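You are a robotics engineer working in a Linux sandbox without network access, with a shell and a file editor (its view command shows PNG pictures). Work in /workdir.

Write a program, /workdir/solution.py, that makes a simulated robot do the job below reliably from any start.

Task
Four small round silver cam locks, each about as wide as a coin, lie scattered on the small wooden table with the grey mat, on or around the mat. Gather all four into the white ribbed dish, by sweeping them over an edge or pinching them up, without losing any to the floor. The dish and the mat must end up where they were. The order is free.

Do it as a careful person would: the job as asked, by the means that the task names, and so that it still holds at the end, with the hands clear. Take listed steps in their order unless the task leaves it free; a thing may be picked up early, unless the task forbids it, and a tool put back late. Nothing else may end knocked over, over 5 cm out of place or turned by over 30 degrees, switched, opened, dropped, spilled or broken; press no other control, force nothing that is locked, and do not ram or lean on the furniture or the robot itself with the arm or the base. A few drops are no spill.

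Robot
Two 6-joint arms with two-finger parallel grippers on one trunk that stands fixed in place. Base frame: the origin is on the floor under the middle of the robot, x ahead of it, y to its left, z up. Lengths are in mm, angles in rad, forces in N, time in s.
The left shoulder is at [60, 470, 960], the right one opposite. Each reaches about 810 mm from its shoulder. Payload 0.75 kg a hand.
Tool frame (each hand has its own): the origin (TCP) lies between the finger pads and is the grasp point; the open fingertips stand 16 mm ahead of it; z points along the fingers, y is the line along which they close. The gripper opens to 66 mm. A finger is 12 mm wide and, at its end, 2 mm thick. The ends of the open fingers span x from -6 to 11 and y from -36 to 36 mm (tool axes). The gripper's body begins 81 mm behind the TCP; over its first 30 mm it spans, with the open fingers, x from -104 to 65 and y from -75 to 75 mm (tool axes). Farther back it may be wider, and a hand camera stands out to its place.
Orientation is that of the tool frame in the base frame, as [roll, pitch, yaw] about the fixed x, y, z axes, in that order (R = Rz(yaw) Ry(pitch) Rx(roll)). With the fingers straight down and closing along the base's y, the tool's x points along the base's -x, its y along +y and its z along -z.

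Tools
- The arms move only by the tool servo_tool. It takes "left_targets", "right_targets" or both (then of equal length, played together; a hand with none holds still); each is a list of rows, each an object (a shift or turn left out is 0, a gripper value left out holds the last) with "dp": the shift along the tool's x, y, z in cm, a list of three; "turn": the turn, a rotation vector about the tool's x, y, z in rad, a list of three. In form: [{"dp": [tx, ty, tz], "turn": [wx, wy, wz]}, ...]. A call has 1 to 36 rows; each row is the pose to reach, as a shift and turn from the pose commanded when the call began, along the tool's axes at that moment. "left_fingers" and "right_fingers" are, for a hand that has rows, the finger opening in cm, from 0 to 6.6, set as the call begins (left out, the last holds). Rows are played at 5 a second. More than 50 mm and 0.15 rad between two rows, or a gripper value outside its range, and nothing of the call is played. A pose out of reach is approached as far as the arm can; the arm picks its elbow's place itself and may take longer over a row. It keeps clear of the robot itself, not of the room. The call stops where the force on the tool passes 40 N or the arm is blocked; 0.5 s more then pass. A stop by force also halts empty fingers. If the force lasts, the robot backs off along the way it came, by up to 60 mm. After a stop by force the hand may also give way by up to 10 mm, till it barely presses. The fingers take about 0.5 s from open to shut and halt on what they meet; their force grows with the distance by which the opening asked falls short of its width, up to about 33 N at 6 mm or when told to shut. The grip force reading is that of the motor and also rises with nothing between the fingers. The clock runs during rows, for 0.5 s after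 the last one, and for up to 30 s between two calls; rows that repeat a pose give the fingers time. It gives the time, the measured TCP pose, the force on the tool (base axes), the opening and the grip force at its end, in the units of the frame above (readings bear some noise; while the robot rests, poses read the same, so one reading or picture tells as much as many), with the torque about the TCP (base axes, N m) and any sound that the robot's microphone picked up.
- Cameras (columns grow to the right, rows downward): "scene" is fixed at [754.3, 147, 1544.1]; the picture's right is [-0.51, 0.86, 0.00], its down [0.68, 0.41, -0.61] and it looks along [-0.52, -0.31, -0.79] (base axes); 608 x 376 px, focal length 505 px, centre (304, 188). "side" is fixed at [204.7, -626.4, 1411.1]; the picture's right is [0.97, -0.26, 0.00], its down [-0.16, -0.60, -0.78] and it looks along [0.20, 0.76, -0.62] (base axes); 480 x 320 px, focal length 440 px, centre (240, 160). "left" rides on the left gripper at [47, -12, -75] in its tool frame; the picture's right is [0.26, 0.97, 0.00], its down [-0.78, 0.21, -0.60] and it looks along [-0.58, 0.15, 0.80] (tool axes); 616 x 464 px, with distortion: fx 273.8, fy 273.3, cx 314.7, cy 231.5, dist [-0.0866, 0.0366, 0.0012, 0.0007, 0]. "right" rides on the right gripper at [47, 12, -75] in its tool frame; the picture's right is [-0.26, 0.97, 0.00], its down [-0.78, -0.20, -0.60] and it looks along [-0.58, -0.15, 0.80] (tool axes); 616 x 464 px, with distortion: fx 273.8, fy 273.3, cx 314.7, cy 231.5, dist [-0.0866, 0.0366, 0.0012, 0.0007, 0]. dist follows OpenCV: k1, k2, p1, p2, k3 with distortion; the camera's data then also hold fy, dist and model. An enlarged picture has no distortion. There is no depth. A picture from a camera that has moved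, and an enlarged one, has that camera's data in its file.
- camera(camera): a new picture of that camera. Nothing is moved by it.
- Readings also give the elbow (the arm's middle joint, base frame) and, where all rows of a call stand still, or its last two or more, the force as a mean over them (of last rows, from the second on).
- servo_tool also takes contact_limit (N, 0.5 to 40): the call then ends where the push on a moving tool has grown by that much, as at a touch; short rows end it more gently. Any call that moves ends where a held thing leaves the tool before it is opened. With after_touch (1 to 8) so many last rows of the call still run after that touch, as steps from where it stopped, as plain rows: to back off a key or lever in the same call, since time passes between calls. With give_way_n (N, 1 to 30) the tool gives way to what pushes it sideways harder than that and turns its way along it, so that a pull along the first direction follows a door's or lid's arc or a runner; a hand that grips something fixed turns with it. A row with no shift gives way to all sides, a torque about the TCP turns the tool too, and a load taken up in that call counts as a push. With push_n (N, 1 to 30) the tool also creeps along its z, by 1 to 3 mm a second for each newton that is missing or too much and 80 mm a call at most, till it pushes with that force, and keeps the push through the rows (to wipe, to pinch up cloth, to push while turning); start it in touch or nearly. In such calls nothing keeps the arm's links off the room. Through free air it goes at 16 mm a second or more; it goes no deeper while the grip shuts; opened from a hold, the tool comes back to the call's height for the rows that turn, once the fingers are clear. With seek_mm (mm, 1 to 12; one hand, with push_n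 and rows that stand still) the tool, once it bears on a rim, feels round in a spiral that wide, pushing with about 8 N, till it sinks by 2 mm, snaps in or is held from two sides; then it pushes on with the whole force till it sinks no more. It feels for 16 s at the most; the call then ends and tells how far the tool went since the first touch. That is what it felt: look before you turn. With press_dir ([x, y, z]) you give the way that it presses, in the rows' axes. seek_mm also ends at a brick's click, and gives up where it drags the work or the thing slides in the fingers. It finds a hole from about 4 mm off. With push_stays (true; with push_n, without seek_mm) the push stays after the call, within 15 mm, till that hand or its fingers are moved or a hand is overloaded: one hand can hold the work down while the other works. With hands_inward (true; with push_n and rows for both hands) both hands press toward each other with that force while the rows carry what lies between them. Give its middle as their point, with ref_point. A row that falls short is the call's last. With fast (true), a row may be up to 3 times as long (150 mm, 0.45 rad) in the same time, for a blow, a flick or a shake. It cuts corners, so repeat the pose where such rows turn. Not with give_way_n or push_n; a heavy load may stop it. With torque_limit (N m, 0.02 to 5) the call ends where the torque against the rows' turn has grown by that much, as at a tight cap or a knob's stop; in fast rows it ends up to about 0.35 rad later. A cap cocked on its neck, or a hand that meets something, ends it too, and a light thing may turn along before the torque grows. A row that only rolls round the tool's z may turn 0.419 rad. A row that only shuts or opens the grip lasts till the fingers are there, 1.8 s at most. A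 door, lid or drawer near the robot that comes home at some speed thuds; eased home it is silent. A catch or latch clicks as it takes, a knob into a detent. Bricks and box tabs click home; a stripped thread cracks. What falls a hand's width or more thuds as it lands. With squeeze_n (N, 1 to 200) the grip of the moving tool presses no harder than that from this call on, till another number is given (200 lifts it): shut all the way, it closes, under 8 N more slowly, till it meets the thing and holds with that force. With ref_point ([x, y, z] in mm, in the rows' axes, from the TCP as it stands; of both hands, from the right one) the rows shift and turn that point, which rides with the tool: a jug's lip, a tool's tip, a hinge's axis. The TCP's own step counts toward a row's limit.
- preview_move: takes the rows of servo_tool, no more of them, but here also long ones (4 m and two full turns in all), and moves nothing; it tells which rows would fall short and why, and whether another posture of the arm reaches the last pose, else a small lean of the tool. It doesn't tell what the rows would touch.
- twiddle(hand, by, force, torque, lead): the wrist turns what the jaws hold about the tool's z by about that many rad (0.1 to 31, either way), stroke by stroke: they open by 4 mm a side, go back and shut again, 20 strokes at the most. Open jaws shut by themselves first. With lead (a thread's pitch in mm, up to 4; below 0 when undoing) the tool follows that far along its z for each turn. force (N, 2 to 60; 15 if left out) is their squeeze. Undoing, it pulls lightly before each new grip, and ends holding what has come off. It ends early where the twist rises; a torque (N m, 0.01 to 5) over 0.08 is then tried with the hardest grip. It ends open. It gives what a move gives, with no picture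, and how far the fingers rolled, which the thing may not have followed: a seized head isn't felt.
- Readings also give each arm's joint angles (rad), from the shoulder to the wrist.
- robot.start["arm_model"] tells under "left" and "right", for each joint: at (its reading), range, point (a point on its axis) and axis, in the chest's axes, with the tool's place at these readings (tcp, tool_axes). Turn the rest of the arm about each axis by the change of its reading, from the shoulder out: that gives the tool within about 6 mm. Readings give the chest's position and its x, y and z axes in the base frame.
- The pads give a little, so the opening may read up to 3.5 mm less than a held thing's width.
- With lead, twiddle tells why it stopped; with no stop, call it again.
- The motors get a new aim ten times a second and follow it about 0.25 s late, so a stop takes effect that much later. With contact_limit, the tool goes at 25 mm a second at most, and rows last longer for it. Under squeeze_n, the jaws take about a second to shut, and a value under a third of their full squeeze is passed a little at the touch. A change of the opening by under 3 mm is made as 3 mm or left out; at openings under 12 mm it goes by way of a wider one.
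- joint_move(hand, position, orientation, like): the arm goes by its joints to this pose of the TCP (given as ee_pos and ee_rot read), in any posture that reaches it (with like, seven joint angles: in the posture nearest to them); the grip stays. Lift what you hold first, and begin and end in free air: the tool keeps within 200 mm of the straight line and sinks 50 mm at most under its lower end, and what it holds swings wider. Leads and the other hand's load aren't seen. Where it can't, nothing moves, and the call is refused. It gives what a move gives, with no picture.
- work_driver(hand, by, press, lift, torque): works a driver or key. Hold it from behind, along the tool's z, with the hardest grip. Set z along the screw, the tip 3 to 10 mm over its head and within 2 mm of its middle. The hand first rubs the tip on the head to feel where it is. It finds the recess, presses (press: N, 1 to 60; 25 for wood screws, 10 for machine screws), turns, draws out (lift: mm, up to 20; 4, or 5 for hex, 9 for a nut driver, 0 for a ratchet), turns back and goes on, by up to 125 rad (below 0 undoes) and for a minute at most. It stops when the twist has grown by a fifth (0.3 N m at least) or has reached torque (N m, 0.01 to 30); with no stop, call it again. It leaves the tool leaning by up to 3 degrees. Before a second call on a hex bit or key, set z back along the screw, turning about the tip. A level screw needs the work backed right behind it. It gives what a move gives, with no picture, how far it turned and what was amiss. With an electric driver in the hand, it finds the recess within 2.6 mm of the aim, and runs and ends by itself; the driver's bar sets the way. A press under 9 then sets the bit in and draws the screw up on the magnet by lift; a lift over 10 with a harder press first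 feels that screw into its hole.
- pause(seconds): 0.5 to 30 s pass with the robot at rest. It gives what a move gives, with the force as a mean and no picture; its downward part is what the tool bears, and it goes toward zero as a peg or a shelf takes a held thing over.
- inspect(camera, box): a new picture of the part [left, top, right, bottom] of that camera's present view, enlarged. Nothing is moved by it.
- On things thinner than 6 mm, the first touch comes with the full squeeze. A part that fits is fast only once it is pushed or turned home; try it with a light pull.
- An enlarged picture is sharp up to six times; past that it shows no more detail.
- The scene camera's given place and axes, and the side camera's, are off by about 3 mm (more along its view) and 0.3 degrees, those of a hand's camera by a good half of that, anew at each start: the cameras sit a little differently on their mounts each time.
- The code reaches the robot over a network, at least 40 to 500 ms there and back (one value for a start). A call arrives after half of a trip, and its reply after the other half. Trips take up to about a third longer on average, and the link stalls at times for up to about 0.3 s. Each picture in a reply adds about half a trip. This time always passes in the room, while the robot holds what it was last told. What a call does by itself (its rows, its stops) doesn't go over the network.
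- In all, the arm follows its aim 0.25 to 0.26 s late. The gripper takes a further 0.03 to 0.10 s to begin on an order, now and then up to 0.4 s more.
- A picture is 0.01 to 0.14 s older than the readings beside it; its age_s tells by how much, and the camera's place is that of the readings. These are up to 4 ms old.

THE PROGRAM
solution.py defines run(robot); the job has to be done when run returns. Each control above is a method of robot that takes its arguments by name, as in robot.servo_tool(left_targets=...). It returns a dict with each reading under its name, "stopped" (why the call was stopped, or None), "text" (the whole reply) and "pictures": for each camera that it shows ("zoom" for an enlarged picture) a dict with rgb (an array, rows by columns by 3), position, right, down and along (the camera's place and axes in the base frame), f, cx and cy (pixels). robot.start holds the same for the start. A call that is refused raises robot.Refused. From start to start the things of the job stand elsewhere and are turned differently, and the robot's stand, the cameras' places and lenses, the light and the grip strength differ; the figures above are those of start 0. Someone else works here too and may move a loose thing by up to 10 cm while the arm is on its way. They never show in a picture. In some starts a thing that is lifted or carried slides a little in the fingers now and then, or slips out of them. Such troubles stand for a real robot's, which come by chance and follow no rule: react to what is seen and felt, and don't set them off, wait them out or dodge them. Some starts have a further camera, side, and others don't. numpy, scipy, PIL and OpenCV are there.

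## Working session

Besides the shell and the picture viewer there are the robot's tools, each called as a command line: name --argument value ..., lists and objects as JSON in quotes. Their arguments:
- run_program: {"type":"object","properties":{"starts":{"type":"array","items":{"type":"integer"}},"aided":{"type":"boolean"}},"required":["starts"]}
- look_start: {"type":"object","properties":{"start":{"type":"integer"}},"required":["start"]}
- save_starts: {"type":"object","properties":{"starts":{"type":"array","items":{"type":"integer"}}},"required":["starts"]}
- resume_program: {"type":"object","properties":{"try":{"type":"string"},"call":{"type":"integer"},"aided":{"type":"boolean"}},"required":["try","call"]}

Start 0 reads:
clock: 0.0
left_ee_pos: [340.7, 95.8, 1011.7]
left_ee_rot: [3.129, -0.009, 3.14]
left_force: [-1.2, 1.5, -0.2]
left_ft_torque: [-0.04, -0.01, 0.02]
left_width: 66.0
left_grip_force: 0.0
left_joint angles: [0.927, 0.396, 0.0, 1.182, 0.002, 1.578, 0.923]
left_elbow: [162.9, 333.0, 1214.1]
right_ee_pos: [294.7, -196.8, 1122.0]
right_ee_rot: [-3.135, -0.007, -3.141]
right_force: [0.2, 0.2, 0.0]
right_ft_torque: [-0.09, 0.03, 0.0]
right_width: 66.0
right_grip_force: 0.0
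right_joint angles: [0.86, 0.031, 0.0, 1.325, 0.002, 1.796, 0.86]
right_elbow: [105.0, -418.0, 1258.1]
chest position: [0.2, -0.1, 960.0]
chest axes: [[1.0, 0.0, 0.0], [0.0, 1.0, 0.0], [0.0, 0.0, 1.0]]
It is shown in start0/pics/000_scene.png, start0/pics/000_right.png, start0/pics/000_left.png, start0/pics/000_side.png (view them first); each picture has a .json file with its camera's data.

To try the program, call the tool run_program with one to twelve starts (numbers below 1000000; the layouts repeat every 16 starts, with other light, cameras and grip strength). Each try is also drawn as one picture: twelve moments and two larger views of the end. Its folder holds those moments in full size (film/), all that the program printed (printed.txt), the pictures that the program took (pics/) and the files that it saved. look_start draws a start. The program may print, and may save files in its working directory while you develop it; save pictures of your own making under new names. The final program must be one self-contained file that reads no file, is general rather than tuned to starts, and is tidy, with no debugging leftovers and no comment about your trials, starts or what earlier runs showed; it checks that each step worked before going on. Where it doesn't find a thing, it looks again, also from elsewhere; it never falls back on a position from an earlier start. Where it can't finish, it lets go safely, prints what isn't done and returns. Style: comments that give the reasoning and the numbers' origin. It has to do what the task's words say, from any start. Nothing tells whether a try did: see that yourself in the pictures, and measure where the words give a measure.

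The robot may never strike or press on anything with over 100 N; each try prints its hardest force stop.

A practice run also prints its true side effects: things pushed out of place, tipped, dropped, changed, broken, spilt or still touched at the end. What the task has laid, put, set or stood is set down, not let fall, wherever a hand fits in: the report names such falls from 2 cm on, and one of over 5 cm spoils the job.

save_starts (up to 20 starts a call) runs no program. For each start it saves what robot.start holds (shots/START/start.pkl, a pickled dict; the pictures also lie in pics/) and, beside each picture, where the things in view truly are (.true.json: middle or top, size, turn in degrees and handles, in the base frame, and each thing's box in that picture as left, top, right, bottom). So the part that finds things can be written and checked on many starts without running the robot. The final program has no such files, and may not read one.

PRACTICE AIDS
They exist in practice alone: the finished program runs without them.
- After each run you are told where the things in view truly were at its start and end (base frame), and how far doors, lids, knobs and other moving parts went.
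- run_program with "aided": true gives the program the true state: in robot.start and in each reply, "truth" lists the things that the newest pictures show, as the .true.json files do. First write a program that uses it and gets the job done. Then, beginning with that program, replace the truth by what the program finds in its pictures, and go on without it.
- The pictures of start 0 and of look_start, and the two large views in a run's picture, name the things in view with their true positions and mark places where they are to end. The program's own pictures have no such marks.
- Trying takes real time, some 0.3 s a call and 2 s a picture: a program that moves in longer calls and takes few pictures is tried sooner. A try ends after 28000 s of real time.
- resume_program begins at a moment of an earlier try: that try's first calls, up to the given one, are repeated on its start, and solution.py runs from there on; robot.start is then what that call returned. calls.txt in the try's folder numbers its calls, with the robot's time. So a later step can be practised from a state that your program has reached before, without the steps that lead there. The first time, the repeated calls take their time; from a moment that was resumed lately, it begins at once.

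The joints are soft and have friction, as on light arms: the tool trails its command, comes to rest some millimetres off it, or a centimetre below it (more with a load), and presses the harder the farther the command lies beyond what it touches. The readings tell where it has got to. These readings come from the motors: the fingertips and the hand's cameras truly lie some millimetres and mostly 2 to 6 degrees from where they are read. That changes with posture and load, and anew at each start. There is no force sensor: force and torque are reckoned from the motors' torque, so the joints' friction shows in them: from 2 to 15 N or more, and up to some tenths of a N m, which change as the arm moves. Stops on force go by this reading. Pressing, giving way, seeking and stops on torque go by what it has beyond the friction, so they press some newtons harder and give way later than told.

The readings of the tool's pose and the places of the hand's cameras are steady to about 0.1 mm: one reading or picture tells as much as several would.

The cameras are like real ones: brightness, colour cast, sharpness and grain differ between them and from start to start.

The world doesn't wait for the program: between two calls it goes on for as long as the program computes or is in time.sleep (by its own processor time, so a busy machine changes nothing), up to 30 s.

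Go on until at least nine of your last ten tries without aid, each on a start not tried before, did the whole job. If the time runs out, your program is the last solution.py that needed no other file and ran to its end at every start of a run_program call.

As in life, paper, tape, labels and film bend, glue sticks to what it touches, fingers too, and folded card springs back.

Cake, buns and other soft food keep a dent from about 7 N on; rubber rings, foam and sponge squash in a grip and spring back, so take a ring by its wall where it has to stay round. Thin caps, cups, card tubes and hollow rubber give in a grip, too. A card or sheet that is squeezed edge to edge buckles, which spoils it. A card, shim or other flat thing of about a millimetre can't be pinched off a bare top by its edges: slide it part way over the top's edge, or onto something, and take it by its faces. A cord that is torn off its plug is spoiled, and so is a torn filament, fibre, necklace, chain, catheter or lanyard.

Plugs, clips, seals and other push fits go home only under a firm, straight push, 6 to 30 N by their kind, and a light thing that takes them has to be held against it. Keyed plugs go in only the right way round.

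```bash
cd /workdir; ls -laR . | head -50; cat start0/pics/*.json; nproc; free -g; python3 -c "import cv2, scipy, numpy; print(cv2.__version__, scipy.__version__, numpy.__version__)"
```

```text
.:
total 16
drwxr-xr-x  4 agent agent 4096 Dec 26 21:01 .
drwxr-xr-x 22 root  root  4096 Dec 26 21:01 ..
drwxr-xr-x  2 agent agent 4096 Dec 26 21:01 pics
drwxr-xr-x  3 agent agent 4096 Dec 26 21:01 start0

./pics:
total 8
drwxr-xr-x 2 agent agent 4096 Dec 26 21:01 .
drwxr-xr-x 4 agent agent 4096 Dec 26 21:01 ..

./start0:
total 12
drwxr-xr-x 3 agent agent 4096 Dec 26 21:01 .
drwxr-xr-x 4 agent agent 4096 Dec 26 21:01 ..
drwxr-xr-x 2 agent agent 4096 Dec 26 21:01 pics

./start0/pics:
total 1304
drwxr-xr-x 2 agent agent   4096 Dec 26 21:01 .
drwxr-xr-x 3 agent agent   4096 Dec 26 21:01 ..
-rw-r--r-- 1 agent agent    271 Jan  1  1970 000_left.json
-rw-r--r-- 1 agent agent 368864 Jan  1  1970 000_left.png
-rw-r--r-- 1 agent agent    277 Jan  1  1970 000_right.json
-rw-r--r-- 1 agent agent 406361 Jan  1  1970 000_right.png
-rw-r--r-- 1 agent agent    192 Jan  1  1970 000_scene.json
-rw-r--r-- 1 agent agent 298095 Jan  1  1970 000_scene.png
-rw-r--r-- 1 agent agent    197 Jan  1  1970 000_side.json
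-rw-r--r-- 1 agent agent 227766 Jan  1  1970 000_side.png
{"position": [294.6, 83.1, 1087.2], "right": [-0.2541, 0.967, 0.0143], "down": [0.781, 0.1964, 0.5928], "along": [0.5704, 0.1617, -0.8052], "f": 273.8, "cx": 314.7, "cy": 231.5, "fy": 273.3, "dist": [-0.0866, 0.0366, 0.0012, 0.0007, 0], "model": "radial", "age_s": 0.033}{"position": [248.7, -183.3, 1198.3], "right": [0.2549, 0.9669, -0.0072], "down": [0.7799, -0.2011, 0.5928], "along": [0.5717, -0.1568, -0.8053], "f": 273.8, "cx": 314.7, "cy": 231.5, "fy": 273.3, "dist": [-0.0866, 0.0366, 0.0012, 0.0007, 0], "model": "radial", "age_s": 0.047}{"position": [754.3, 147.0, 1544.1], "right": [-0.5137, 0.858, 0.0], "down": [0.68, 0.4071, -0.6099], "along": [-0.5232, -0.3133, -0.7925], "f": 504.8, "cx": 304.0, "cy": 188.0, "age_s": 0.05}{"position": [204.7, -626.4, 1411.1], "right": [0.9658, -0.2593, 0.0], "down": [-0.1608, -0.5989, -0.7845], "along": [0.2034, 0.7577, -0.6201], "f": 439.6, "cx": 240.0, "cy": 160.0, "age_s": 0.082}2
               total        used        free      shared  buff/cache   available
Mem:               3           0           3           0           0           3
Swap:              0           0           0
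4.12.0 1.16.1 2.3.5
```

View /workdir/start0/pics/000_scene.png

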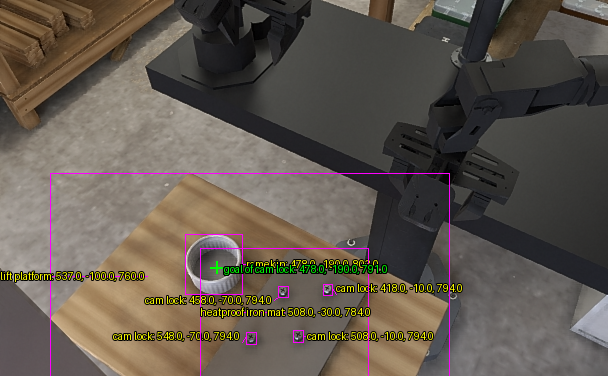

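View /workdir/start0/pics/000_right.png

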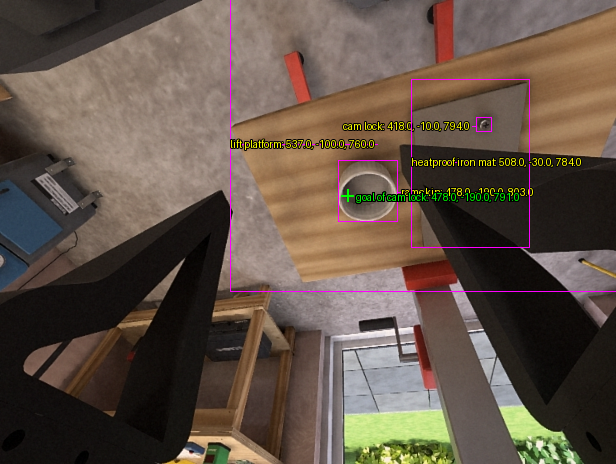

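View /workdir/start0/pics/000_left.png

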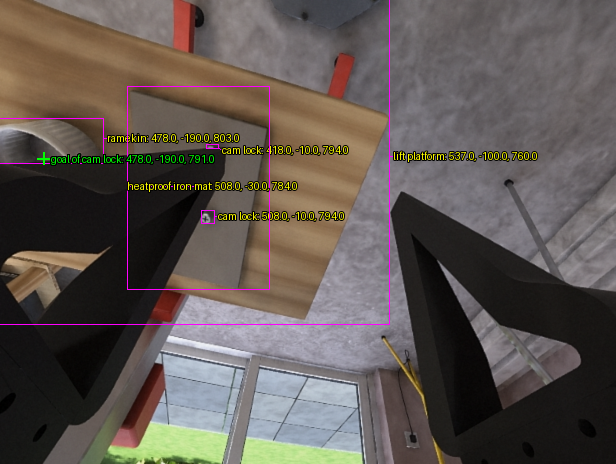

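View /workdir/start0/pics/000_side.png

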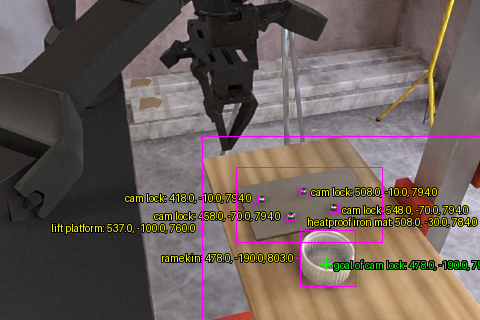

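save_starts --starts '[0,1,2,3,4,5,6,7,8,9,10,11,12,13,14,15]'

```text
shots/0: start.pkl, pics/000_scene.true.json, pics/000_right.true.json, pics/000_left.true.json, pics/000_side.true.json
shots/1: start.pkl, pics/000_scene.true.json, pics/000_right.true.json, pics/000_left.true.json, pics/000_side.true.json
shots/2: start.pkl, pics/000_scene.true.json, pics/000_right.true.json, pics/000_left.true.json, pics/000_side.true.json
shots/3: start.pkl, pics/000_scene.true.json, pics/000_right.true.json, pics/000_left.true.json, pics/000_side.true.json
shots/4: start.pkl, pics/000_scene.true.json, pics/000_right.true.json, pics/000_left.true.json, pics/000_side.true.json
shots/5: start.pkl, pics/000_scene.true.json, pics/000_right.true.json, pics/000_left.true.json, pics/000_side.true.json
shots/6: start.pkl, pics/000_scene.true.json, pics/000_right.true.json, pics/000_left.true.json, pics/000_side.true.json
shots/7: start.pkl, pics/000_scene.true.json, pics/000_right.true.json, pics/000_left.true.json, pics/000_side.true.json
shots/8: start.pkl, pics/000_scene.true.json, pics/000_right.true.json, pics/000_left.true.json, pics/000_side.true.json
shots/9: start.pkl, pics/000_scene.true.json, pics/000_right.true.json, pics/000_left.true.json, pics/000_side.true.json
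shots/10: start.pkl, pics/000_scene.true.json, pics/000_right.true.json, pics/000_left.true.json, pics/000_side.true.json
shots/11: start.pkl, pics/000_scene.true.json, pics/000_right.true.json, pics/000_left.true.json, pics/000_side.true.json
shots/12: start.pkl, pics/000_scene.true.json, pics/000_right.true.json, pics/000_left.true.json, pics/000_side.true.json
shots/13: start.pkl, pics/000_scene.true.json, pics/000_right.true.json, pics/000_left.true.json, pics/000_side.true.json
shots/14: start.pkl, pics/000_scene.true.json, pics/000_right.true.json, pics/000_left.true.json, pics/000_side.true.json
shots/15: start.pkl, pics/000_scene.true.json, pics/000_right.true.json, pics/000_left.true.json, pics/000_side.true.json
```

```bash
cd /workdir; ls -R shots/0 shots/1; cat shots/0/pics/000_scene.true.json; echo; python3 -c "
import pickle,pprint
d=pickle.load(open('shots/0/start.pkl','rb'))
for k,v in d.items():
    if k=='pictures':
        for c,p in v.items(): print(c,{a:(b if a!='rgb' else b.shape) for a,b in p.items()})
    else: print(k, v)
"
```

```text
shots/0:
pics
start.pkl

shots/0/pics:
000_left.json
000_left.png
000_left.true.json
000_right.json
000_right.png
000_right.true.json
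000_scene.json
000_scene.png
000_scene.true.json
000_side.json
000_side.png
000_side.true.json

shots/1:
pics
start.pkl

shots/1/pics:
000_left.json
000_left.png
000_left.true.json
000_right.json
000_right.png
000_right.true.json
000_scene.json
000_scene.png
000_scene.true.json
000_side.json
000_side.png
000_side.true.json
{"time_s": 0.0, "things": [{"name": "cam lock", "centre": [548.0, -70.0, 794.0], "size": [15.0, 15.0, 12.0], "yaw": -90.0, "tilt": 0, "foot_top_z": [788.0, 800.0], "box": [246, 332, 256, 344]}, {"name": "ramekin", "centre": [478.0, -190.0, 803.0], "size": [90.0, 88.0, 46.0], "yaw": 0.0, "tilt": 0, "foot_top_z": [780.0, 826.0], "box": [185, 234, 242, 294]}, {"name": "cam lock", "centre": [508.0, -10.0, 794.0], "size": [15.0, 15.0, 12.0], "yaw": -90.0, "tilt": 0, "foot_top_z": [788.0, 800.0], "box": [293, 330, 303, 342]}, {"name": "cam lock", "centre": [458.0, -70.0, 794.0], "size": [15.0, 15.0, 12.0], "yaw": -90.0, "tilt": 0, "foot_top_z": [788.0, 800.0], "box": [278, 286, 288, 297]}, {"name": "cam lock", "centre": [418.0, -10.0, 794.0], "size": [15.0, 15.0, 12.0], "yaw": -90.0, "tilt": 0, "foot_top_z": [788.0, 800.0], "box": [323, 284, 332, 295]}, {"name": "heatproof iron mat", "centre": [508.0, -30.0, 784.0], "size": [150.0, 260.0, 8.0], "yaw": -90.0, "tilt": 0, "foot_top_z": [780.0, 788.0], "box": [200, 248, 368, 376]}, {"name": "lift platform", "centre": [537.0, -100.0, 760.0], "moves": "slides", "axis": [0.0, 0.0, 1.0], "now": -0.0, "shut_open": [0.0, 500.0], "box": [50, 173, 449, 376]}]}
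stopped None
text clock: 0.0
left_ee_pos: [340.7, 95.8, 1011.7]
left_ee_rot: [3.129, -0.009, 3.14]
left_force: [-1.2, 1.5, -0.2]
left_ft_torque: [-0.04, -0.01, 0.02]
left_width: 66.0
left_grip_force: 0.0
left_joint angles: [0.927, 0.396, 0.0, 1.182, 0.002, 1.578, 0.923]
left_elbow: [162.9, 333.0, 1214.1]
right_ee_pos: [294.7, -196.8, 1122.0]
right_ee_rot: [-3.135, -0.007, -3.141]
right_force: [0.2, 0.2, 0.0]
right_ft_torque: [-0.09, 0.03, 0.0]
right_width: 66.0
right_grip_force: 0.0
right_joint angles: [0.86, 0.031, 0.0, 1.325, 0.002, 1.796, 0.86]
right_elbow: [105.0, -418.0, 1258.1]
chest position: [0.2, -0.1, 960.0]
chest axes: [[1.0, 0.0, 0.0], [0.0, 1.0, 0.0], [0.0, 0.0, 1.0]]
clock 0.0
left_ee_pos [340.7, 95.8, 1011.7]
left_ee_rot [3.129, -0.009, 3.14]
left_force [-1.2, 1.5, -0.2]
left_ft_torque [-0.04, -0.01, 0.02]
left_width 66.0
left_grip_force 0.0
left_joint angles [0.927, 0.396, 0.0, 1.182, 0.002, 1.578, 0.923]
left_elbow [162.9, 333.0, 1214.1]
right_ee_pos [294.7, -196.8, 1122.0]
right_ee_rot [-3.135, -0.007, -3.141]
right_force [0.2, 0.2, 0.0]
right_ft_torque [-0.09, 0.03, 0.0]
right_width 66.0
right_grip_force 0.0
right_joint angles [0.86, 0.031, 0.0, 1.325, 0.002, 1.796, 0.86]
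right_elbow [105.0, -418.0, 1258.1]
chest position [0.2, -0.1, 960.0]
chest axes [[1.0, 0.0, 0.0], [0.0, 1.0, 0.0], [0.0, 0.0, 1.0]]
scene {'position': array([ 754.3,  147. , 1544.1]), 'right': array([-0.5137,  0.858 ,  0.    ]), 'down': array([ 0.68  ,  0.4071, -0.6099]), 'along': array([-0.5232, -0.3133, -0.7925]), 'f': 504.8, 'cx': 304.0, 'cy': 188.0, 'age_s': 0.05, 'rgb': (376, 608, 3)}
right {'position': array([ 248.7, -183.3, 1198.3]), 'right': array([ 0.2549,  0.9669, -0.0072]), 'down': array([ 0.7799, -0.2011,  0.5928]), 'along': array([ 0.5717, -0.1568, -0.8053]), 'f': 273.8, 'cx': 314.7, 'cy': 231.5, 'fy': 273.3, 'dist': array([-0.0866,  0.0366,  0.0012,  0.0007,  0.    ]), 'model': 'radial', 'age_s': 0.047, 'rgb': (464, 616, 3)}
left {'position': array([ 294.6,   83.1, 1087.2]), 'right': array([-0.2541,  0.967 ,  0.0143]), 'down': array([0.781 , 0.1964, 0.5928]), 'along': array([ 0.5704,  0.1617, -0.8052]), 'f': 273.8, 'cx': 314.7, 'cy': 231.5, 'fy': 273.3, 'dist': array([-0.0866,  0.0366,  0.0012,  0.0007,  0.    ]), 'model': 'radial', 'age_s': 0.033, 'rgb': (464, 616, 3)}
side {'position': array([ 204.7, -626.4, 1411.1]), 'right': array([ 0.9658, -0.2593,  0.    ]), 'down': array([-0.1608, -0.5989, -0.7845]), 'along': array([ 0.2034,  0.7577, -0.6201]), 'f': 439.6, 'cx': 240.0, 'cy': 160.0, 'age_s': 0.082, 'rgb': (320, 480, 3)}
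arm_model {'left': {'at': [0.92694, 0.39671, 0.00017, 1.18141, 0.00087, 1.57848, 0.92398], 'range': [[-3.05433, 3.05433], [-1.81514, 1.22173], [0.0, 0.0], [0.03491, 3.10669], [-3.05433, 3.05433], [-1.8326, 2.19911], [-3.05433, 3.05433]], 'point': [[60.0, 470.0, -48.1], [60.0, 470.0, 0.0], [60.0, 470.0, 0.0], [162.6, 333.4, 253.7], [282.6, 173.4, 252.2], [342.6, 93.4, 251.5], [341.6, 94.6, 146.7]], 'axis': [[0.0, 0.0, -1.0], [0.7998, 0.6003, 0.0], [0.0, 0.0, 0.0], [0.7998, 0.6003, 0.0], [-0.6002, 0.7998, 0.0074], [0.7998, 0.6003, -0.0009], [0.0098, -0.0115, 0.9999]], 'slides': [False, False, False, False, False, False, False], 'tcp': [340.8, 95.7, 51.8], 'tool_axes': [[-1.0, 0.0021, 0.009], [0.0022, 0.9999, 0.0115], [-0.009, 0.0115, -0.9999]]}, 'right': {'at': [0.86115, 0.03176, 0.0, 1.32505, 0.00157, 1.79525, 0.8601], 'range': [[-3.05433, 3.05433], [-1.81514, 1.22173], [0.0, 0.0], [0.03491, 3.10669], [-3.05433, 3.05433], [-1.8326, 2.19911], [-3.05433, 3.05433]], 'point': [[60.0, -470.0, -48.0], [60.0, -470.0, 0.0], [60.0, -470.0, 0.0], [105.0, -417.6, 298.0], [232.3, -269.4, 340.4], [296.0, -195.2, 361.7], [295.1, -196.0, 256.9]], 'axis': [[0.0, 0.0, 1.0], [-0.7586, 0.6515, 0.0], [0.0, 0.0, 0.0], [-0.7586, 0.6515, 0.0], [0.6367, 0.7413, 0.2123], [-0.7588, 0.6513, 0.0016], [-0.0081, -0.007, -0.9999]], 'slides': [False, False, False, False, False, False, False], 'tcp': [294.5, -196.6, 161.9], 'tool_axes': [[-1.0, -0.0007, 0.0073], [-0.0007, 1.0, -0.007], [-0.0073, -0.007, -0.9999]]}}
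```

```bash
cd /workdir; cat > summ.py <<'E'
import pickle,json,glob,sys
import numpy as np
for s in sys.argv[1:]:
    d=pickle.load(open(f'shots/{s}/start.pkl','rb'))
    print('==',s,list(d['pictures']),'L',d['left_ee_pos'],d['left_ee_rot'],'R',d['right_ee_pos'],d['right_ee_rot'], d.get('chest position'))
    print('  scene',d['pictures']['scene']['position'],d['pictures']['scene']['along'],d['pictures']['scene']['f'],d['pictures']['scene']['rgb'].shape)
    seen={}
    for f in glob.glob(f'shots/{s}/pics/*.true.json'):
        t=json.load(open(f))
        if isinstance(t,dict): t=t.get('things',t)
        for o in t:
            k=json.dumps({a:b for a,b in o.items() if a!='box'})
            seen.setdefault(k,[]).append(f.split('_')[-1].split('.')[0])
    for k in sorted(seen): print('   ',k,seen[k])
E
python3 summ.py $(seq 0 15)
```

```text
== 0 ['scene', 'right', 'left', 'side'] L [340.7, 95.8, 1011.7] [3.129, -0.009, 3.14] R [294.7, -196.8, 1122.0] [-3.135, -0.007, -3.141] [0.2, -0.1, 960.0]
  scene [ 754.3  147.  1544.1] [-0.5232 -0.3133 -0.7925] 504.8 (376, 608, 3)
    {"name": "cam lock", "centre": [418.0, -10.0, 794.0], "size": [15.0, 15.0, 12.0], "yaw": -90.0, "tilt": 0, "foot_top_z": [788.0, 800.0]} ['side', 'scene', 'right', 'left']
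    {"name": "cam lock", "centre": [458.0, -70.0, 794.0], "size": [15.0, 15.0, 12.0], "yaw": -90.0, "tilt": 0, "foot_top_z": [788.0, 800.0]} ['side', 'scene', 'right', 'left']
    {"name": "cam lock", "centre": [508.0, -10.0, 794.0], "size": [15.0, 15.0, 12.0], "yaw": -90.0, "tilt": 0, "foot_top_z": [788.0, 800.0]} ['side', 'scene', 'right', 'left']
    {"name": "cam lock", "centre": [548.0, -70.0, 794.0], "size": [15.0, 15.0, 12.0], "yaw": -90.0, "tilt": 0, "foot_top_z": [788.0, 800.0]} ['side', 'scene', 'right', 'left']
    {"name": "heatproof iron mat", "centre": [508.0, -30.0, 784.0], "size": [150.0, 260.0, 8.0], "yaw": -90.0, "tilt": 0, "foot_top_z": [780.0, 788.0]} ['side', 'scene', 'right', 'left']
    {"name": "lift platform", "centre": [537.0, -100.0, 760.0], "moves": "slides", "axis": [0.0, 0.0, 1.0], "now": -0.0, "shut_open": [0.0, 500.0]} ['side', 'scene', 'right', 'left']
    {"name": "ramekin", "centre": [478.0, -190.0, 803.0], "size": [90.0, 88.0, 46.0], "yaw": 0.0, "tilt": 0, "foot_top_z": [780.0, 826.0]} ['side', 'scene', 'right', 'left']
== 1 ['scene', 'right', 'left', 'side'] L [265.3, 118.1, 1093.1] [3.129, -0.005, 3.14] R [315.2, -161.4, 1044.1] [-3.133, -0.007, -3.14] [0.1, 0.0, 959.9]
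  scene [ 527.8  493.  1445.8] [-0.183  -0.7444 -0.6421] 516.5 (376, 608, 3)
    {"name": "cam lock", "centre": [460.0, 24.0, 794.0], "size": [15.0, 15.0, 12.0], "yaw": -90.0, "tilt": 0, "foot_top_z": [788.0, 800.0]} ['side', 'scene', 'right', 'left']
    {"name": "cam lock", "centre": [500.0, -36.0, 794.0], "size": [15.0, 15.0, 12.0], "yaw": -90.0, "tilt": 0, "foot_top_z": [788.0, 800.0]} ['side', 'scene', 'right', 'left']
    {"name": "cam lock", "centre": [550.0, 24.0, 794.0], "size": [15.0, 15.0, 12.0], "yaw": -90.0, "tilt": 0, "foot_top_z": [788.0, 800.0]} ['side', 'scene', 'right', 'left']
    {"name": "cam lock", "centre": [590.0, -36.0, 794.0], "size": [15.0, 15.0, 12.0], "yaw": -90.0, "tilt": 0, "foot_top_z": [788.0, 800.0]} ['side', 'scene', 'right', 'left']
    {"name": "heatproof iron mat", "centre": [550.0, 4.0, 784.0], "size": [150.0, 260.0, 8.0], "yaw": -90.0, "tilt": 0, "foot_top_z": [780.0, 788.0]} ['side', 'scene', 'right', 'left']
    {"name": "lift platform", "centre": [579.0, -66.0, 760.0], "moves": "slides", "axis": [0.0, 0.0, 1.0], "now": -0.0, "shut_open": [0.0, 500.0]} ['side', 'scene', 'right', 'left']
    {"name": "ramekin", "centre": [520.0, -156.0, 803.0], "size": [90.0, 88.0, 46.0], "yaw": 0.0, "tilt": 0, "foot_top_z": [780.0, 826.0]} ['side', 'scene', 'right', 'left']
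== 2 ['scene', 'right', 'left', 'side'] L [336.2, 112.0, 1042.8] [3.129, -0.009, 3.14] R [313.7, -164.4, 1047.5] [-3.133, -0.007, 3.141] [-0.1, -0.0, 960.1]
  scene [ 370.1 -655.6 1394.2] [-0.0053  0.7783 -0.6279] 516.5 (376, 608, 3)
    {"name": "cam lock", "centre": [410.0, -6.0, 794.0], "size": [15.0, 15.0, 12.0], "yaw": -90.0, "tilt": 0, "foot_top_z": [788.0, 800.0]} ['side', 'scene', 'right', 'left']
    {"name": "cam lock", "centre": [450.0, -66.0, 794.0], "size": [15.0, 15.0, 12.0], "yaw": -90.0, "tilt": 0, "foot_top_z": [788.0, 800.0]} ['side', 'scene', 'right', 'left']
    {"name": "cam lock", "centre": [500.0, -6.0, 794.0], "size": [15.0, 15.0, 12.0], "yaw": -90.0, "tilt": 0, "foot_top_z": [788.0, 800.0]} ['side', 'scene', 'right', 'left']
    {"name": "cam lock", "centre": [540.0, -66.0, 794.0], "size": [15.0, 15.0, 12.0], "yaw": -90.0, "tilt": 0, "foot_top_z": [788.0, 800.0]} ['side', 'scene', 'right', 'left']
    {"name": "heatproof iron mat", "centre": [500.0, -26.0, 784.0], "size": [150.0, 260.0, 8.0], "yaw": -90.0, "tilt": 0, "foot_top_z": [780.0, 788.0]} ['side', 'scene', 'right', 'left']
    {"name": "lift platform", "centre": [529.0, -96.0, 760.0], "moves": "slides", "axis": [0.0, 0.0, 1.0], "now": -0.0, "shut_open": [0.0, 500.0]} ['side', 'scene', 'right', 'left']
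    {"name": "ramekin", "centre": [470.0, -186.0, 803.0], "size": [90.0, 88.0, 46.0], "yaw": 0.0, "tilt": 0, "foot_top_z": [780.0, 826.0]} ['side', 'scene', 'right', 'left']
== 3 ['scene', 'right', 'left', 'side'] L [310.9, 169.8, 1106.8] [3.135, -0.008, 3.14] R [267.9, -110.5, 1087.3] [-3.133, -0.002, 3.142] [-0.1, -0.1, 959.9]
  scene [ 855.3  102.6 1533.5] [-0.6017 -0.1236 -0.7891] 476.7 (376, 608, 3)
    {"name": "cam lock", "centre": [460.0, 70.0, 794.0], "size": [15.0, 15.0, 12.0], "yaw": -90.0, "tilt": 0, "foot_top_z": [788.0, 800.0]} ['side', 'scene', 'right', 'left']
    {"name": "cam lock", "centre": [500.0, 10.0, 794.0], "size": [15.0, 15.0, 12.0], "yaw": -90.0, "tilt": 0, "foot_top_z": [788.0, 800.0]} ['side', 'scene', 'right', 'left']
    {"name": "cam lock", "centre": [550.0, 70.0, 794.0], "size": [15.0, 15.0, 12.0], "yaw": -90.0, "tilt": 0, "foot_top_z": [788.0, 800.0]} ['side', 'scene', 'right', 'left']
    {"name": "cam lock", "centre": [590.0, 10.0, 794.0], "size": [15.0, 15.0, 12.0], "yaw": -90.0, "tilt": 0, "foot_top_z": [788.0, 800.0]} ['side', 'scene', 'right', 'left']
    {"name": "heatproof iron mat", "centre": [550.0, 50.0, 784.0], "size": [150.0, 260.0, 8.0], "yaw": -90.0, "tilt": 0, "foot_top_z": [780.0, 788.0]} ['side', 'scene', 'right', 'left']
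    {"name": "ramekin", "centre": [520.0, -110.0, 803.0], "size": [90.0, 88.0, 46.0], "yaw": 0.0, "tilt": 0, "foot_top_z": [780.0, 826.0]} ['side', 'scene', 'right', 'left']
== 4 ['scene', 'right', 'left', 'side'] L [346.7, 71.7, 1011.3] [3.129, -0.009, 3.14] R [302.8, -184.3, 1120.6] [-3.133, -0.005, 3.142] [0.1, 0.1, 960.1]
  scene [ 726.8 -483.6 1453.6] [-0.4465  0.5317 -0.7197] 482.6 (376, 608, 3)
    {"name": "cam lock", "centre": [429.0, -10.0, 794.0], "size": [15.0, 15.0, 12.0], "yaw": -90.0, "tilt": 0, "foot_top_z": [788.0, 800.0]} ['side', 'scene', 'right', 'left']
    {"name": "cam lock", "centre": [469.0, -70.0, 794.0], "size": [15.0, 15.0, 12.0], "yaw": -90.0, "tilt": 0, "foot_top_z": [788.0, 800.0]} ['side', 'scene', 'right', 'left']
    {"name": "cam lock", "centre": [519.0, -10.0, 794.0], "size": [15.0, 15.0, 12.0], "yaw": -90.0, "tilt": 0, "foot_top_z": [788.0, 800.0]} ['side', 'scene', 'right', 'left']
    {"name": "cam lock", "centre": [559.0, -70.0, 794.0], "size": [15.0, 15.0, 12.0], "yaw": -90.0, "tilt": 0, "foot_top_z": [788.0, 800.0]} ['side', 'scene', 'right', 'left']
    {"name": "heatproof iron mat", "centre": [519.0, -30.0, 784.0], "size": [150.0, 260.0, 8.0], "yaw": -90.0, "tilt": 0, "foot_top_z": [780.0, 788.0]} ['side', 'scene', 'right', 'left']
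    {"name": "lift platform", "centre": [548.0, -100.0, 760.0], "moves": "slides", "axis": [0.0, 0.0, 1.0], "now": -0.0, "shut_open": [0.0, 500.0]} ['side', 'scene', 'right', 'left']
    {"name": "ramekin", "centre": [489.0, -190.0, 803.0], "size": [90.0, 88.0, 46.0], "yaw": 0.0, "tilt": 0, "foot_top_z": [780.0, 826.0]} ['side', 'scene', 'right', 'left']
== 5 ['scene', 'right', 'left', 'side'] L [288.4, 207.0, 1124.3] [3.133, -0.007, 3.142] R [284.3, -57.3, 1049.2] [-3.129, -0.007, -3.142] [0.1, -0.0, 960.1]
  scene [ 895.2  311.8 1482.5] [-0.6085 -0.3058 -0.7322] 460.3 (376, 608, 3)
    {"name": "cam lock", "centre": [510.0, 169.0, 794.0], "size": [15.0, 15.0, 12.0], "yaw": -90.0, "tilt": 0, "foot_top_z": [788.0, 800.0]} ['side', 'scene', 'right', 'left']
    {"name": "cam lock", "centre": [550.0, 109.0, 794.0], "size": [15.0, 15.0, 12.0], "yaw": -90.0, "tilt": 0, "foot_top_z": [788.0, 800.0]} ['side', 'scene', 'right', 'left']
    {"name": "cam lock", "centre": [600.0, 169.0, 794.0], "size": [15.0, 15.0, 12.0], "yaw": -90.0, "tilt": 0, "foot_top_z": [788.0, 800.0]} ['side', 'scene', 'right', 'left']
    {"name": "cam lock", "centre": [640.0, 109.0, 794.0], "size": [15.0, 15.0, 12.0], "yaw": -90.0, "tilt": 0, "foot_top_z": [788.0, 800.0]} ['side', 'scene', 'right', 'left']
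    {"name": "ramekin", "centre": [570.0, -11.0, 803.0], "size": [90.0, 88.0, 46.0], "yaw": 0.0, "tilt": 0, "foot_top_z": [780.0, 826.0]} ['side', 'scene', 'right', 'left']
== 6 ['scene', 'right', 'left', 'side'] L [268.8, 109.4, 1087.5] [3.131, -0.005, -3.141] R [317.9, -157.4, 1073.5] [-3.131, -0.003, -3.14] [0.1, -0.1, 959.9]
  scene [ 816.  -451.  1375.3] [-0.5582  0.5555 -0.6163] 472.5 (376, 608, 3)
    {"name": "cam lock", "centre": [448.0, 40.0, 794.0], "size": [15.0, 15.0, 12.0], "yaw": -90.0, "tilt": 0, "foot_top_z": [788.0, 800.0]} ['side', 'scene', 'right', 'left']
    {"name": "cam lock", "centre": [488.0, -20.0, 794.0], "size": [15.0, 15.0, 12.0], "yaw": -90.0, "tilt": 0, "foot_top_z": [788.0, 800.0]} ['side', 'scene', 'right', 'left']
    {"name": "cam lock", "centre": [538.0, 40.0, 794.0], "size": [15.0, 15.0, 12.0], "yaw": -90.0, "tilt": 0, "foot_top_z": [788.0, 800.0]} ['side', 'scene', 'right', 'left']
    {"name": "cam lock", "centre": [578.0, -20.0, 794.0], "size": [15.0, 15.0, 12.0], "yaw": -90.0, "tilt": 0, "foot_top_z": [788.0, 800.0]} ['side', 'scene', 'right', 'left']
    {"name": "heatproof iron mat", "centre": [538.0, 20.0, 784.0], "size": [150.0, 260.0, 8.0], "yaw": -90.0, "tilt": 0, "foot_top_z": [780.0, 788.0]} ['side', 'scene', 'right', 'left']
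    {"name": "lift platform", "centre": [567.0, -50.0, 760.0], "moves": "slides", "axis": [0.0, 0.0, 1.0], "now": -0.0, "shut_open": [0.0, 500.0]} ['side', 'scene', 'right', 'left']
    {"name": "ramekin", "centre": [508.0, -140.0, 803.0], "size": [90.0, 88.0, 46.0], "yaw": 0.0, "tilt": 0, "foot_top_z": [780.0, 826.0]} ['side', 'scene', 'right', 'left']
== 7 ['scene', 'right', 'left', 'side'] L [322.8, 146.5, 1063.8] [3.133, -0.007, 3.14] R [270.7, -102.8, 1060.5] [-3.133, -0.005, 3.141] [0.1, -0.2, 960.0]
  scene [ 788.1  480.9 1353.7] [-0.5011 -0.6739 -0.543 ] 516.5 (376, 608, 3)
    {"name": "cam lock", "centre": [480.0, 40.0, 794.0], "size": [15.0, 15.0, 12.0], "yaw": -90.0, "tilt": 0, "foot_top_z": [788.0, 800.0]} ['side', 'scene', 'right', 'left']
    {"name": "cam lock", "centre": [520.0, -20.0, 794.0], "size": [15.0, 15.0, 12.0], "yaw": -90.0, "tilt": 0, "foot_top_z": [788.0, 800.0]} ['side', 'scene', 'right', 'left']
    {"name": "cam lock", "centre": [570.0, 40.0, 794.0], "size": [15.0, 15.0, 12.0], "yaw": -90.0, "tilt": 0, "foot_top_z": [788.0, 800.0]} ['side', 'scene', 'right', 'left']
    {"name": "cam lock", "centre": [610.0, -20.0, 794.0], "size": [15.0, 15.0, 12.0], "yaw": -90.0, "tilt": 0, "foot_top_z": [788.0, 800.0]} ['side', 'scene', 'right', 'left']
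    {"name": "heatproof iron mat", "centre": [570.0, 20.0, 784.0], "size": [150.0, 260.0, 8.0], "yaw": -90.0, "tilt": 0, "foot_top_z": [780.0, 788.0]} ['side', 'scene', 'right', 'left']
    {"name": "ramekin", "centre": [540.0, -140.0, 803.0], "size": [90.0, 88.0, 46.0], "yaw": 0.0, "tilt": 0, "foot_top_z": [780.0, 826.0]} ['side', 'scene', 'right', 'left']
== 8 ['scene', 'right', 'left', 'side'] L [357.7, 217.3, 1048.2] [3.134, -0.009, 3.14] R [287.0, -42.3, 1051.2] [-3.129, -0.005, -3.141] [-0.0, -0.0, 960.1]
  scene [ 851.9 -276.2 1447.2] [-0.5257  0.452  -0.7207] 506.0 (376, 608, 3)
    {"name": "cam lock", "centre": [510.0, 165.0, 794.0], "size": [15.0, 15.0, 12.0], "yaw": -90.0, "tilt": 0, "foot_top_z": [788.0, 800.0]} ['side', 'scene', 'right', 'left']
    {"name": "cam lock", "centre": [550.0, 105.0, 794.0], "size": [15.0, 15.0, 12.0], "yaw": -90.0, "tilt": 0, "foot_top_z": [788.0, 800.0]} ['side', 'scene', 'right', 'left']
    {"name": "cam lock", "centre": [600.0, 165.0, 794.0], "size": [15.0, 15.0, 12.0], "yaw": -90.0, "tilt": 0, "foot_top_z": [788.0, 800.0]} ['side', 'scene', 'right', 'left']
    {"name": "cam lock", "centre": [640.0, 105.0, 794.0], "size": [15.0, 15.0, 12.0], "yaw": -90.0, "tilt": 0, "foot_top_z": [788.0, 800.0]} ['side', 'scene', 'right', 'left']
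    {"name": "heatproof iron mat", "centre": [600.0, 145.0, 784.0], "size": [150.0, 260.0, 8.0], "yaw": -90.0, "tilt": 0, "foot_top_z": [780.0, 788.0]} ['side', 'scene', 'right', 'left']
    {"name": "lift platform", "centre": [629.0, 75.0, 760.0], "moves": "slides", "axis": [0.0, 0.0, 1.0], "now": -0.0, "shut_open": [0.0, 500.0]} ['side', 'scene', 'right', 'left']
    {"name": "ramekin", "centre": [570.0, -15.0, 803.0], "size": [90.0, 88.0, 46.0], "yaw": 0.0, "tilt": 0, "foot_top_z": [780.0, 826.0]} ['side', 'scene', 'right', 'left']
== 9 ['scene', 'right', 'left', 'side'] L [348.5, 60.8, 1011.7] [3.131, -0.007, 3.14] R [293.5, -198.1, 1122.6] [-3.135, -0.007, 3.141] [-0.1, 0.1, 960.1]
  scene [ 682.6  189.8 1544.9] [-0.4303 -0.408  -0.8053] 516.5 (376, 608, 3)
    {"name": "cam lock", "centre": [410.0, -15.0, 794.0], "size": [15.0, 15.0, 12.0], "yaw": -90.0, "tilt": 0, "foot_top_z": [788.0, 800.0]} ['side', 'scene', 'right', 'left']
    {"name": "cam lock", "centre": [450.0, -75.0, 794.0], "size": [15.0, 15.0, 12.0], "yaw": -90.0, "tilt": 0, "foot_top_z": [788.0, 800.0]} ['side', 'scene', 'right', 'left']
    {"name": "cam lock", "centre": [500.0, -15.0, 794.0], "size": [15.0, 15.0, 12.0], "yaw": -90.0, "tilt": 0, "foot_top_z": [788.0, 800.0]} ['side', 'scene', 'right', 'left']
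    {"name": "cam lock", "centre": [540.0, -75.0, 794.0], "size": [15.0, 15.0, 12.0], "yaw": -90.0, "tilt": 0, "foot_top_z": [788.0, 800.0]} ['side', 'scene', 'right', 'left']
    {"name": "heatproof iron mat", "centre": [500.0, -35.0, 784.0], "size": [150.0, 260.0, 8.0], "yaw": -90.0, "tilt": 0, "foot_top_z": [780.0, 788.0]} ['side', 'scene', 'right', 'left']
    {"name": "lift platform", "centre": [529.0, -105.0, 760.0], "moves": "slides", "axis": [0.0, 0.0, 1.0], "now": -0.0, "shut_open": [0.0, 500.0]} ['side', 'scene', 'right', 'left']
    {"name": "ramekin", "centre": [470.0, -195.0, 803.0], "size": [90.0, 88.0, 46.0], "yaw": 0.0, "tilt": 0, "foot_top_z": [780.0, 826.0]} ['side', 'scene', 'right', 'left']
== 10 ['scene', 'right', 'left', 'side'] L [279.0, 80.2, 1059.3] [3.131, -0.005, 3.14] R [311.1, -169.8, 1048.3] [-3.133, -0.007, -3.141] [-0.0, 0.1, 959.9]
  scene [ 959.9  157.3 1358.7] [-0.7411 -0.2889 -0.6061] 512.4 (376, 608, 3)
    {"name": "cam lock", "centre": [453.0, 40.0, 794.0], "size": [15.0, 15.0, 12.0], "yaw": -90.0, "tilt": 0, "foot_top_z": [788.0, 800.0]} ['side', 'scene', 'right', 'left']
    {"name": "cam lock", "centre": [493.0, -20.0, 794.0], "size": [15.0, 15.0, 12.0], "yaw": -90.0, "tilt": 0, "foot_top_z": [788.0, 800.0]} ['side', 'scene', 'right', 'left']
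    {"name": "cam lock", "centre": [543.0, 40.0, 794.0], "size": [15.0, 15.0, 12.0], "yaw": -90.0, "tilt": 0, "foot_top_z": [788.0, 800.0]} ['side', 'scene', 'right', 'left']
    {"name": "cam lock", "centre": [583.0, -20.0, 794.0], "size": [15.0, 15.0, 12.0], "yaw": -90.0, "tilt": 0, "foot_top_z": [788.0, 800.0]} ['side', 'scene', 'right', 'left']
    {"name": "heatproof iron mat", "centre": [543.0, 20.0, 784.0], "size": [150.0, 260.0, 8.0], "yaw": -90.0, "tilt": 0, "foot_top_z": [780.0, 788.0]} ['side', 'scene', 'right', 'left']
    {"name": "lift platform", "centre": [572.0, -50.0, 760.0], "moves": "slides", "axis": [0.0, 0.0, 1.0], "now": -0.0, "shut_open": [0.0, 500.0]} ['side', 'scene', 'right', 'left']
    {"name": "ramekin", "centre": [513.0, -140.0, 803.0], "size": [90.0, 88.0, 46.0], "yaw": 0.0, "tilt": 0, "foot_top_z": [780.0, 826.0]} ['side', 'scene', 'right', 'left']
== 11 ['scene', 'right', 'left', 'side'] L [278.0, 83.2, 1049.8] [3.129, -0.007, 3.14] R [304.2, -181.4, 1091.1] [-3.131, -0.007, -3.14] [-0.2, -0.0, 960.1]
  scene [ 727.5  425.3 1382.1] [-0.4585 -0.6585 -0.5968] 513.0 (376, 608, 3)
    {"name": "cam lock", "centre": [460.0, 12.0, 794.0], "size": [15.0, 15.0, 12.0], "yaw": -90.0, "tilt": 0, "foot_top_z": [788.0, 800.0]} ['side', 'scene', 'right', 'left']
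    {"name": "cam lock", "centre": [500.0, -48.0, 794.0], "size": [15.0, 15.0, 12.0], "yaw": -90.0, "tilt": 0, "foot_top_z": [788.0, 800.0]} ['side', 'scene', 'right', 'left']
    {"name": "cam lock", "centre": [550.0, 12.0, 794.0], "size": [15.0, 15.0, 12.0], "yaw": -90.0, "tilt": 0, "foot_top_z": [788.0, 800.0]} ['side', 'scene', 'right', 'left']
    {"name": "cam lock", "centre": [590.0, -48.0, 794.0], "size": [15.0, 15.0, 12.0], "yaw": -90.0, "tilt": 0, "foot_top_z": [788.0, 800.0]} ['side', 'scene', 'right', 'left']
    {"name": "heatproof iron mat", "centre": [550.0, -8.0, 784.0], "size": [150.0, 260.0, 8.0], "yaw": -90.0, "tilt": 0, "foot_top_z": [780.0, 788.0]} ['side', 'scene', 'right', 'left']
    {"name": "lift platform", "centre": [579.0, -78.0, 760.0], "moves": "slides", "axis": [0.0, 0.0, 1.0], "now": -0.0, "shut_open": [0.0, 500.0]} ['side', 'scene', 'right', 'left']
    {"name": "ramekin", "centre": [520.0, -168.0, 803.0], "size": [90.0, 88.0, 46.0], "yaw": 0.0, "tilt": 0, "foot_top_z": [780.0, 826.0]} ['side', 'scene', 'right', 'left']
== 12 ['scene', 'right', 'left', 'side'] L [326.8, 137.2, 1061.5] [3.129, -0.007, 3.14] R [341.4, -94.4, 1032.1] [-3.129, -0.007, -3.14] [-0.0, 0.2, 959.9]
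  scene [ 724.   432.4 1439.8] [-0.4281 -0.5924 -0.6825] 516.5 (376, 608, 3)
    {"name": "cam lock", "centre": [460.0, 81.0, 794.0], "size": [15.0, 15.0, 12.0], "yaw": -90.0, "tilt": 0, "foot_top_z": [788.0, 800.0]} ['side', 'scene', 'right', 'left']
    {"name": "cam lock", "centre": [500.0, 21.0, 794.0], "size": [15.0, 15.0, 12.0], "yaw": -90.0, "tilt": 0, "foot_top_z": [788.0, 800.0]} ['side', 'scene', 'right', 'left']
    {"name": "cam lock", "centre": [550.0, 81.0, 794.0], "size": [15.0, 15.0, 12.0], "yaw": -90.0, "tilt": 0, "foot_top_z": [788.0, 800.0]} ['side', 'scene', 'right', 'left']
    {"name": "cam lock", "centre": [590.0, 21.0, 794.0], "size": [15.0, 15.0, 12.0], "yaw": -90.0, "tilt": 0, "foot_top_z": [788.0, 800.0]} ['side', 'scene', 'right', 'left']
    {"name": "heatproof iron mat", "centre": [550.0, 61.0, 784.0], "size": [150.0, 260.0, 8.0], "yaw": -90.0, "tilt": 0, "foot_top_z": [780.0, 788.0]} ['side', 'scene', 'right', 'left']
    {"name": "lift platform", "centre": [579.0, -9.0, 760.0], "moves": "slides", "axis": [0.0, 0.0, 1.0], "now": -0.0, "shut_open": [0.0, 500.0]} ['side', 'scene', 'right', 'left']
    {"name": "ramekin", "centre": [520.0, -99.0, 803.0], "size": [90.0, 88.0, 46.0], "yaw": 0.0, "tilt": 0, "foot_top_z": [780.0, 826.0]} ['side', 'scene', 'right', 'left']
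== 13 ['scene', 'right', 'left', 'side'] L [325.0, 141.5, 1060.0] [3.133, -0.007, 3.14] R [341.3, -92.6, 1012.2] [-3.131, -0.009, -3.142] [-0.1, -0.0, 960.0]
  scene [ 770.7 -374.4 1456.2] [-0.4784  0.49   -0.7287] 494.2 (376, 608, 3)
    {"name": "cam lock", "centre": [460.0, 84.0, 794.0], "size": [15.0, 15.0, 12.0], "yaw": -90.0, "tilt": 0, "foot_top_z": [788.0, 800.0]} ['side', 'scene', 'right', 'left']
    {"name": "cam lock", "centre": [500.0, 24.0, 794.0], "size": [15.0, 15.0, 12.0], "yaw": -90.0, "tilt": 0, "foot_top_z": [788.0, 800.0]} ['side', 'scene', 'right', 'left']
    {"name": "cam lock", "centre": [550.0, 84.0, 794.0], "size": [15.0, 15.0, 12.0], "yaw": -90.0, "tilt": 0, "foot_top_z": [788.0, 800.0]} ['side', 'scene', 'right', 'left']
    {"name": "cam lock", "centre": [590.0, 24.0, 794.0], "size": [15.0, 15.0, 12.0], "yaw": -90.0, "tilt": 0, "foot_top_z": [788.0, 800.0]} ['side', 'scene', 'right', 'left']
    {"name": "heatproof iron mat", "centre": [550.0, 64.0, 784.0], "size": [150.0, 260.0, 8.0], "yaw": -90.0, "tilt": 0, "foot_top_z": [780.0, 788.0]} ['side', 'scene', 'right', 'left']
    {"name": "lift platform", "centre": [579.0, -6.0, 760.0], "moves": "slides", "axis": [0.0, 0.0, 1.0], "now": -0.0, "shut_open": [0.0, 500.0]} ['side', 'scene', 'right', 'left']
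    {"name": "ramekin", "centre": [520.0, -96.0, 803.0], "size": [90.0, 88.0, 46.0], "yaw": 0.0, "tilt": 0, "foot_top_z": [780.0, 826.0]} ['side', 'scene', 'right', 'left']
== 14 ['scene', 'right', 'left', 'side'] L [344.0, 84.7, 1039.8] [3.13, -0.009, 3.14] R [299.8, -189.0, 1125.5] [-3.133, -0.005, 3.141] [0.1, -0.2, 960.1]
  scene [ 808.7 -468.6 1397.4] [-0.5535  0.5165 -0.6533] 490.8 (376, 608, 3)
    {"name": "cam lock", "centre": [431.0, -10.0, 794.0], "size": [15.0, 15.0, 12.0], "yaw": -90.0, "tilt": 0, "foot_top_z": [788.0, 800.0]} ['side', 'scene', 'right', 'left']
    {"name": "cam lock", "centre": [471.0, -70.0, 794.0], "size": [15.0, 15.0, 12.0], "yaw": -90.0, "tilt": 0, "foot_top_z": [788.0, 800.0]} ['side', 'scene', 'right', 'left']
    {"name": "cam lock", "centre": [521.0, -10.0, 794.0], "size": [15.0, 15.0, 12.0], "yaw": -90.0, "tilt": 0, "foot_top_z": [788.0, 800.0]} ['side', 'scene', 'right', 'left']
    {"name": "cam lock", "centre": [561.0, -70.0, 794.0], "size": [15.0, 15.0, 12.0], "yaw": -90.0, "tilt": 0, "foot_top_z": [788.0, 800.0]} ['side', 'scene', 'right', 'left']
    {"name": "heatproof iron mat", "centre": [521.0, -30.0, 784.0], "size": [150.0, 260.0, 8.0], "yaw": -90.0, "tilt": 0, "foot_top_z": [780.0, 788.0]} ['side', 'scene', 'right', 'left']
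    {"name": "lift platform", "centre": [550.0, -100.0, 760.0], "moves": "slides", "axis": [0.0, 0.0, 1.0], "now": -0.0, "shut_open": [0.0, 500.0]} ['side', 'scene', 'right', 'left']
    {"name": "ramekin", "centre": [491.0, -190.0, 803.0], "size": [90.0, 88.0, 46.0], "yaw": 0.0, "tilt": 0, "foot_top_z": [780.0, 826.0]} ['side', 'scene', 'right', 'left']
== 15 ['scene', 'right', 'left', 'side'] L [350.7, 229.2, 1076.0] [3.133, -0.009, 3.142] R [342.0, -92.5, 1042.5] [-3.133, -0.009, -3.138] [-0.3, -0.1, 960.1]
  scene [ 819.4  405.  1491.1] [-0.4964 -0.421  -0.7592] 516.5 (376, 608, 3)
    {"name": "cam lock", "centre": [510.0, 172.0, 794.0], "size": [15.0, 15.0, 12.0], "yaw": -90.0, "tilt": 0, "foot_top_z": [788.0, 800.0]} ['side', 'scene', 'right', 'left']
    {"name": "cam lock", "centre": [550.0, 112.0, 794.0], "size": [15.0, 15.0, 12.0], "yaw": -90.0, "tilt": 0, "foot_top_z": [788.0, 800.0]} ['side', 'scene', 'right', 'left']
    {"name": "cam lock", "centre": [600.0, 172.0, 794.0], "size": [15.0, 15.0, 12.0], "yaw": -90.0, "tilt": 0, "foot_top_z": [788.0, 800.0]} ['side', 'scene', 'right', 'left']
    {"name": "cam lock", "centre": [640.0, 112.0, 794.0], "size": [15.0, 15.0, 12.0], "yaw": -90.0, "tilt": 0, "foot_top_z": [788.0, 800.0]} ['side', 'scene', 'right', 'left']
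    {"name": "heatproof iron mat", "centre": [600.0, 152.0, 784.0], "size": [150.0, 260.0, 8.0], "yaw": -90.0, "tilt": 0, "foot_top_z": [780.0, 788.0]} ['side', 'scene', 'right', 'left']
    {"name": "lift platform", "centre": [629.0, 82.0, 760.0], "moves": "slides", "axis": [0.0, 0.0, 1.0], "now": -0.0, "shut_open": [0.0, 500.0]} ['side', 'scene', 'right', 'left']
    {"name": "ramekin", "centre": [570.0, -8.0, 803.0], "size": [90.0, 88.0, 46.0], "yaw": 0.0, "tilt": 0, "foot_top_z": [780.0, 826.0]} ['side', 'scene', 'right', 'left']
```

```bash
cd /workdir; mkdir -p v; python3 -c "
import pickle,cv2,numpy as np
for cam in ['scene','side']:
  for b in range(2):
    ims=[pickle.load(open(f'shots/{s}/start.pkl','rb'))['pictures'][cam]['rgb'] for s in range(b*8,b*8+8)]
    rows=[np.hstack(ims[i:i+3] if i+3<=8 else ims[i:]+[ims[0]*0]) for i in range(0,8,3)]
    cv2.imwrite(f'v/{cam}{b}.png',np.vstack(rows)[:,:,::-1])
"
```

```text
(no output)
```

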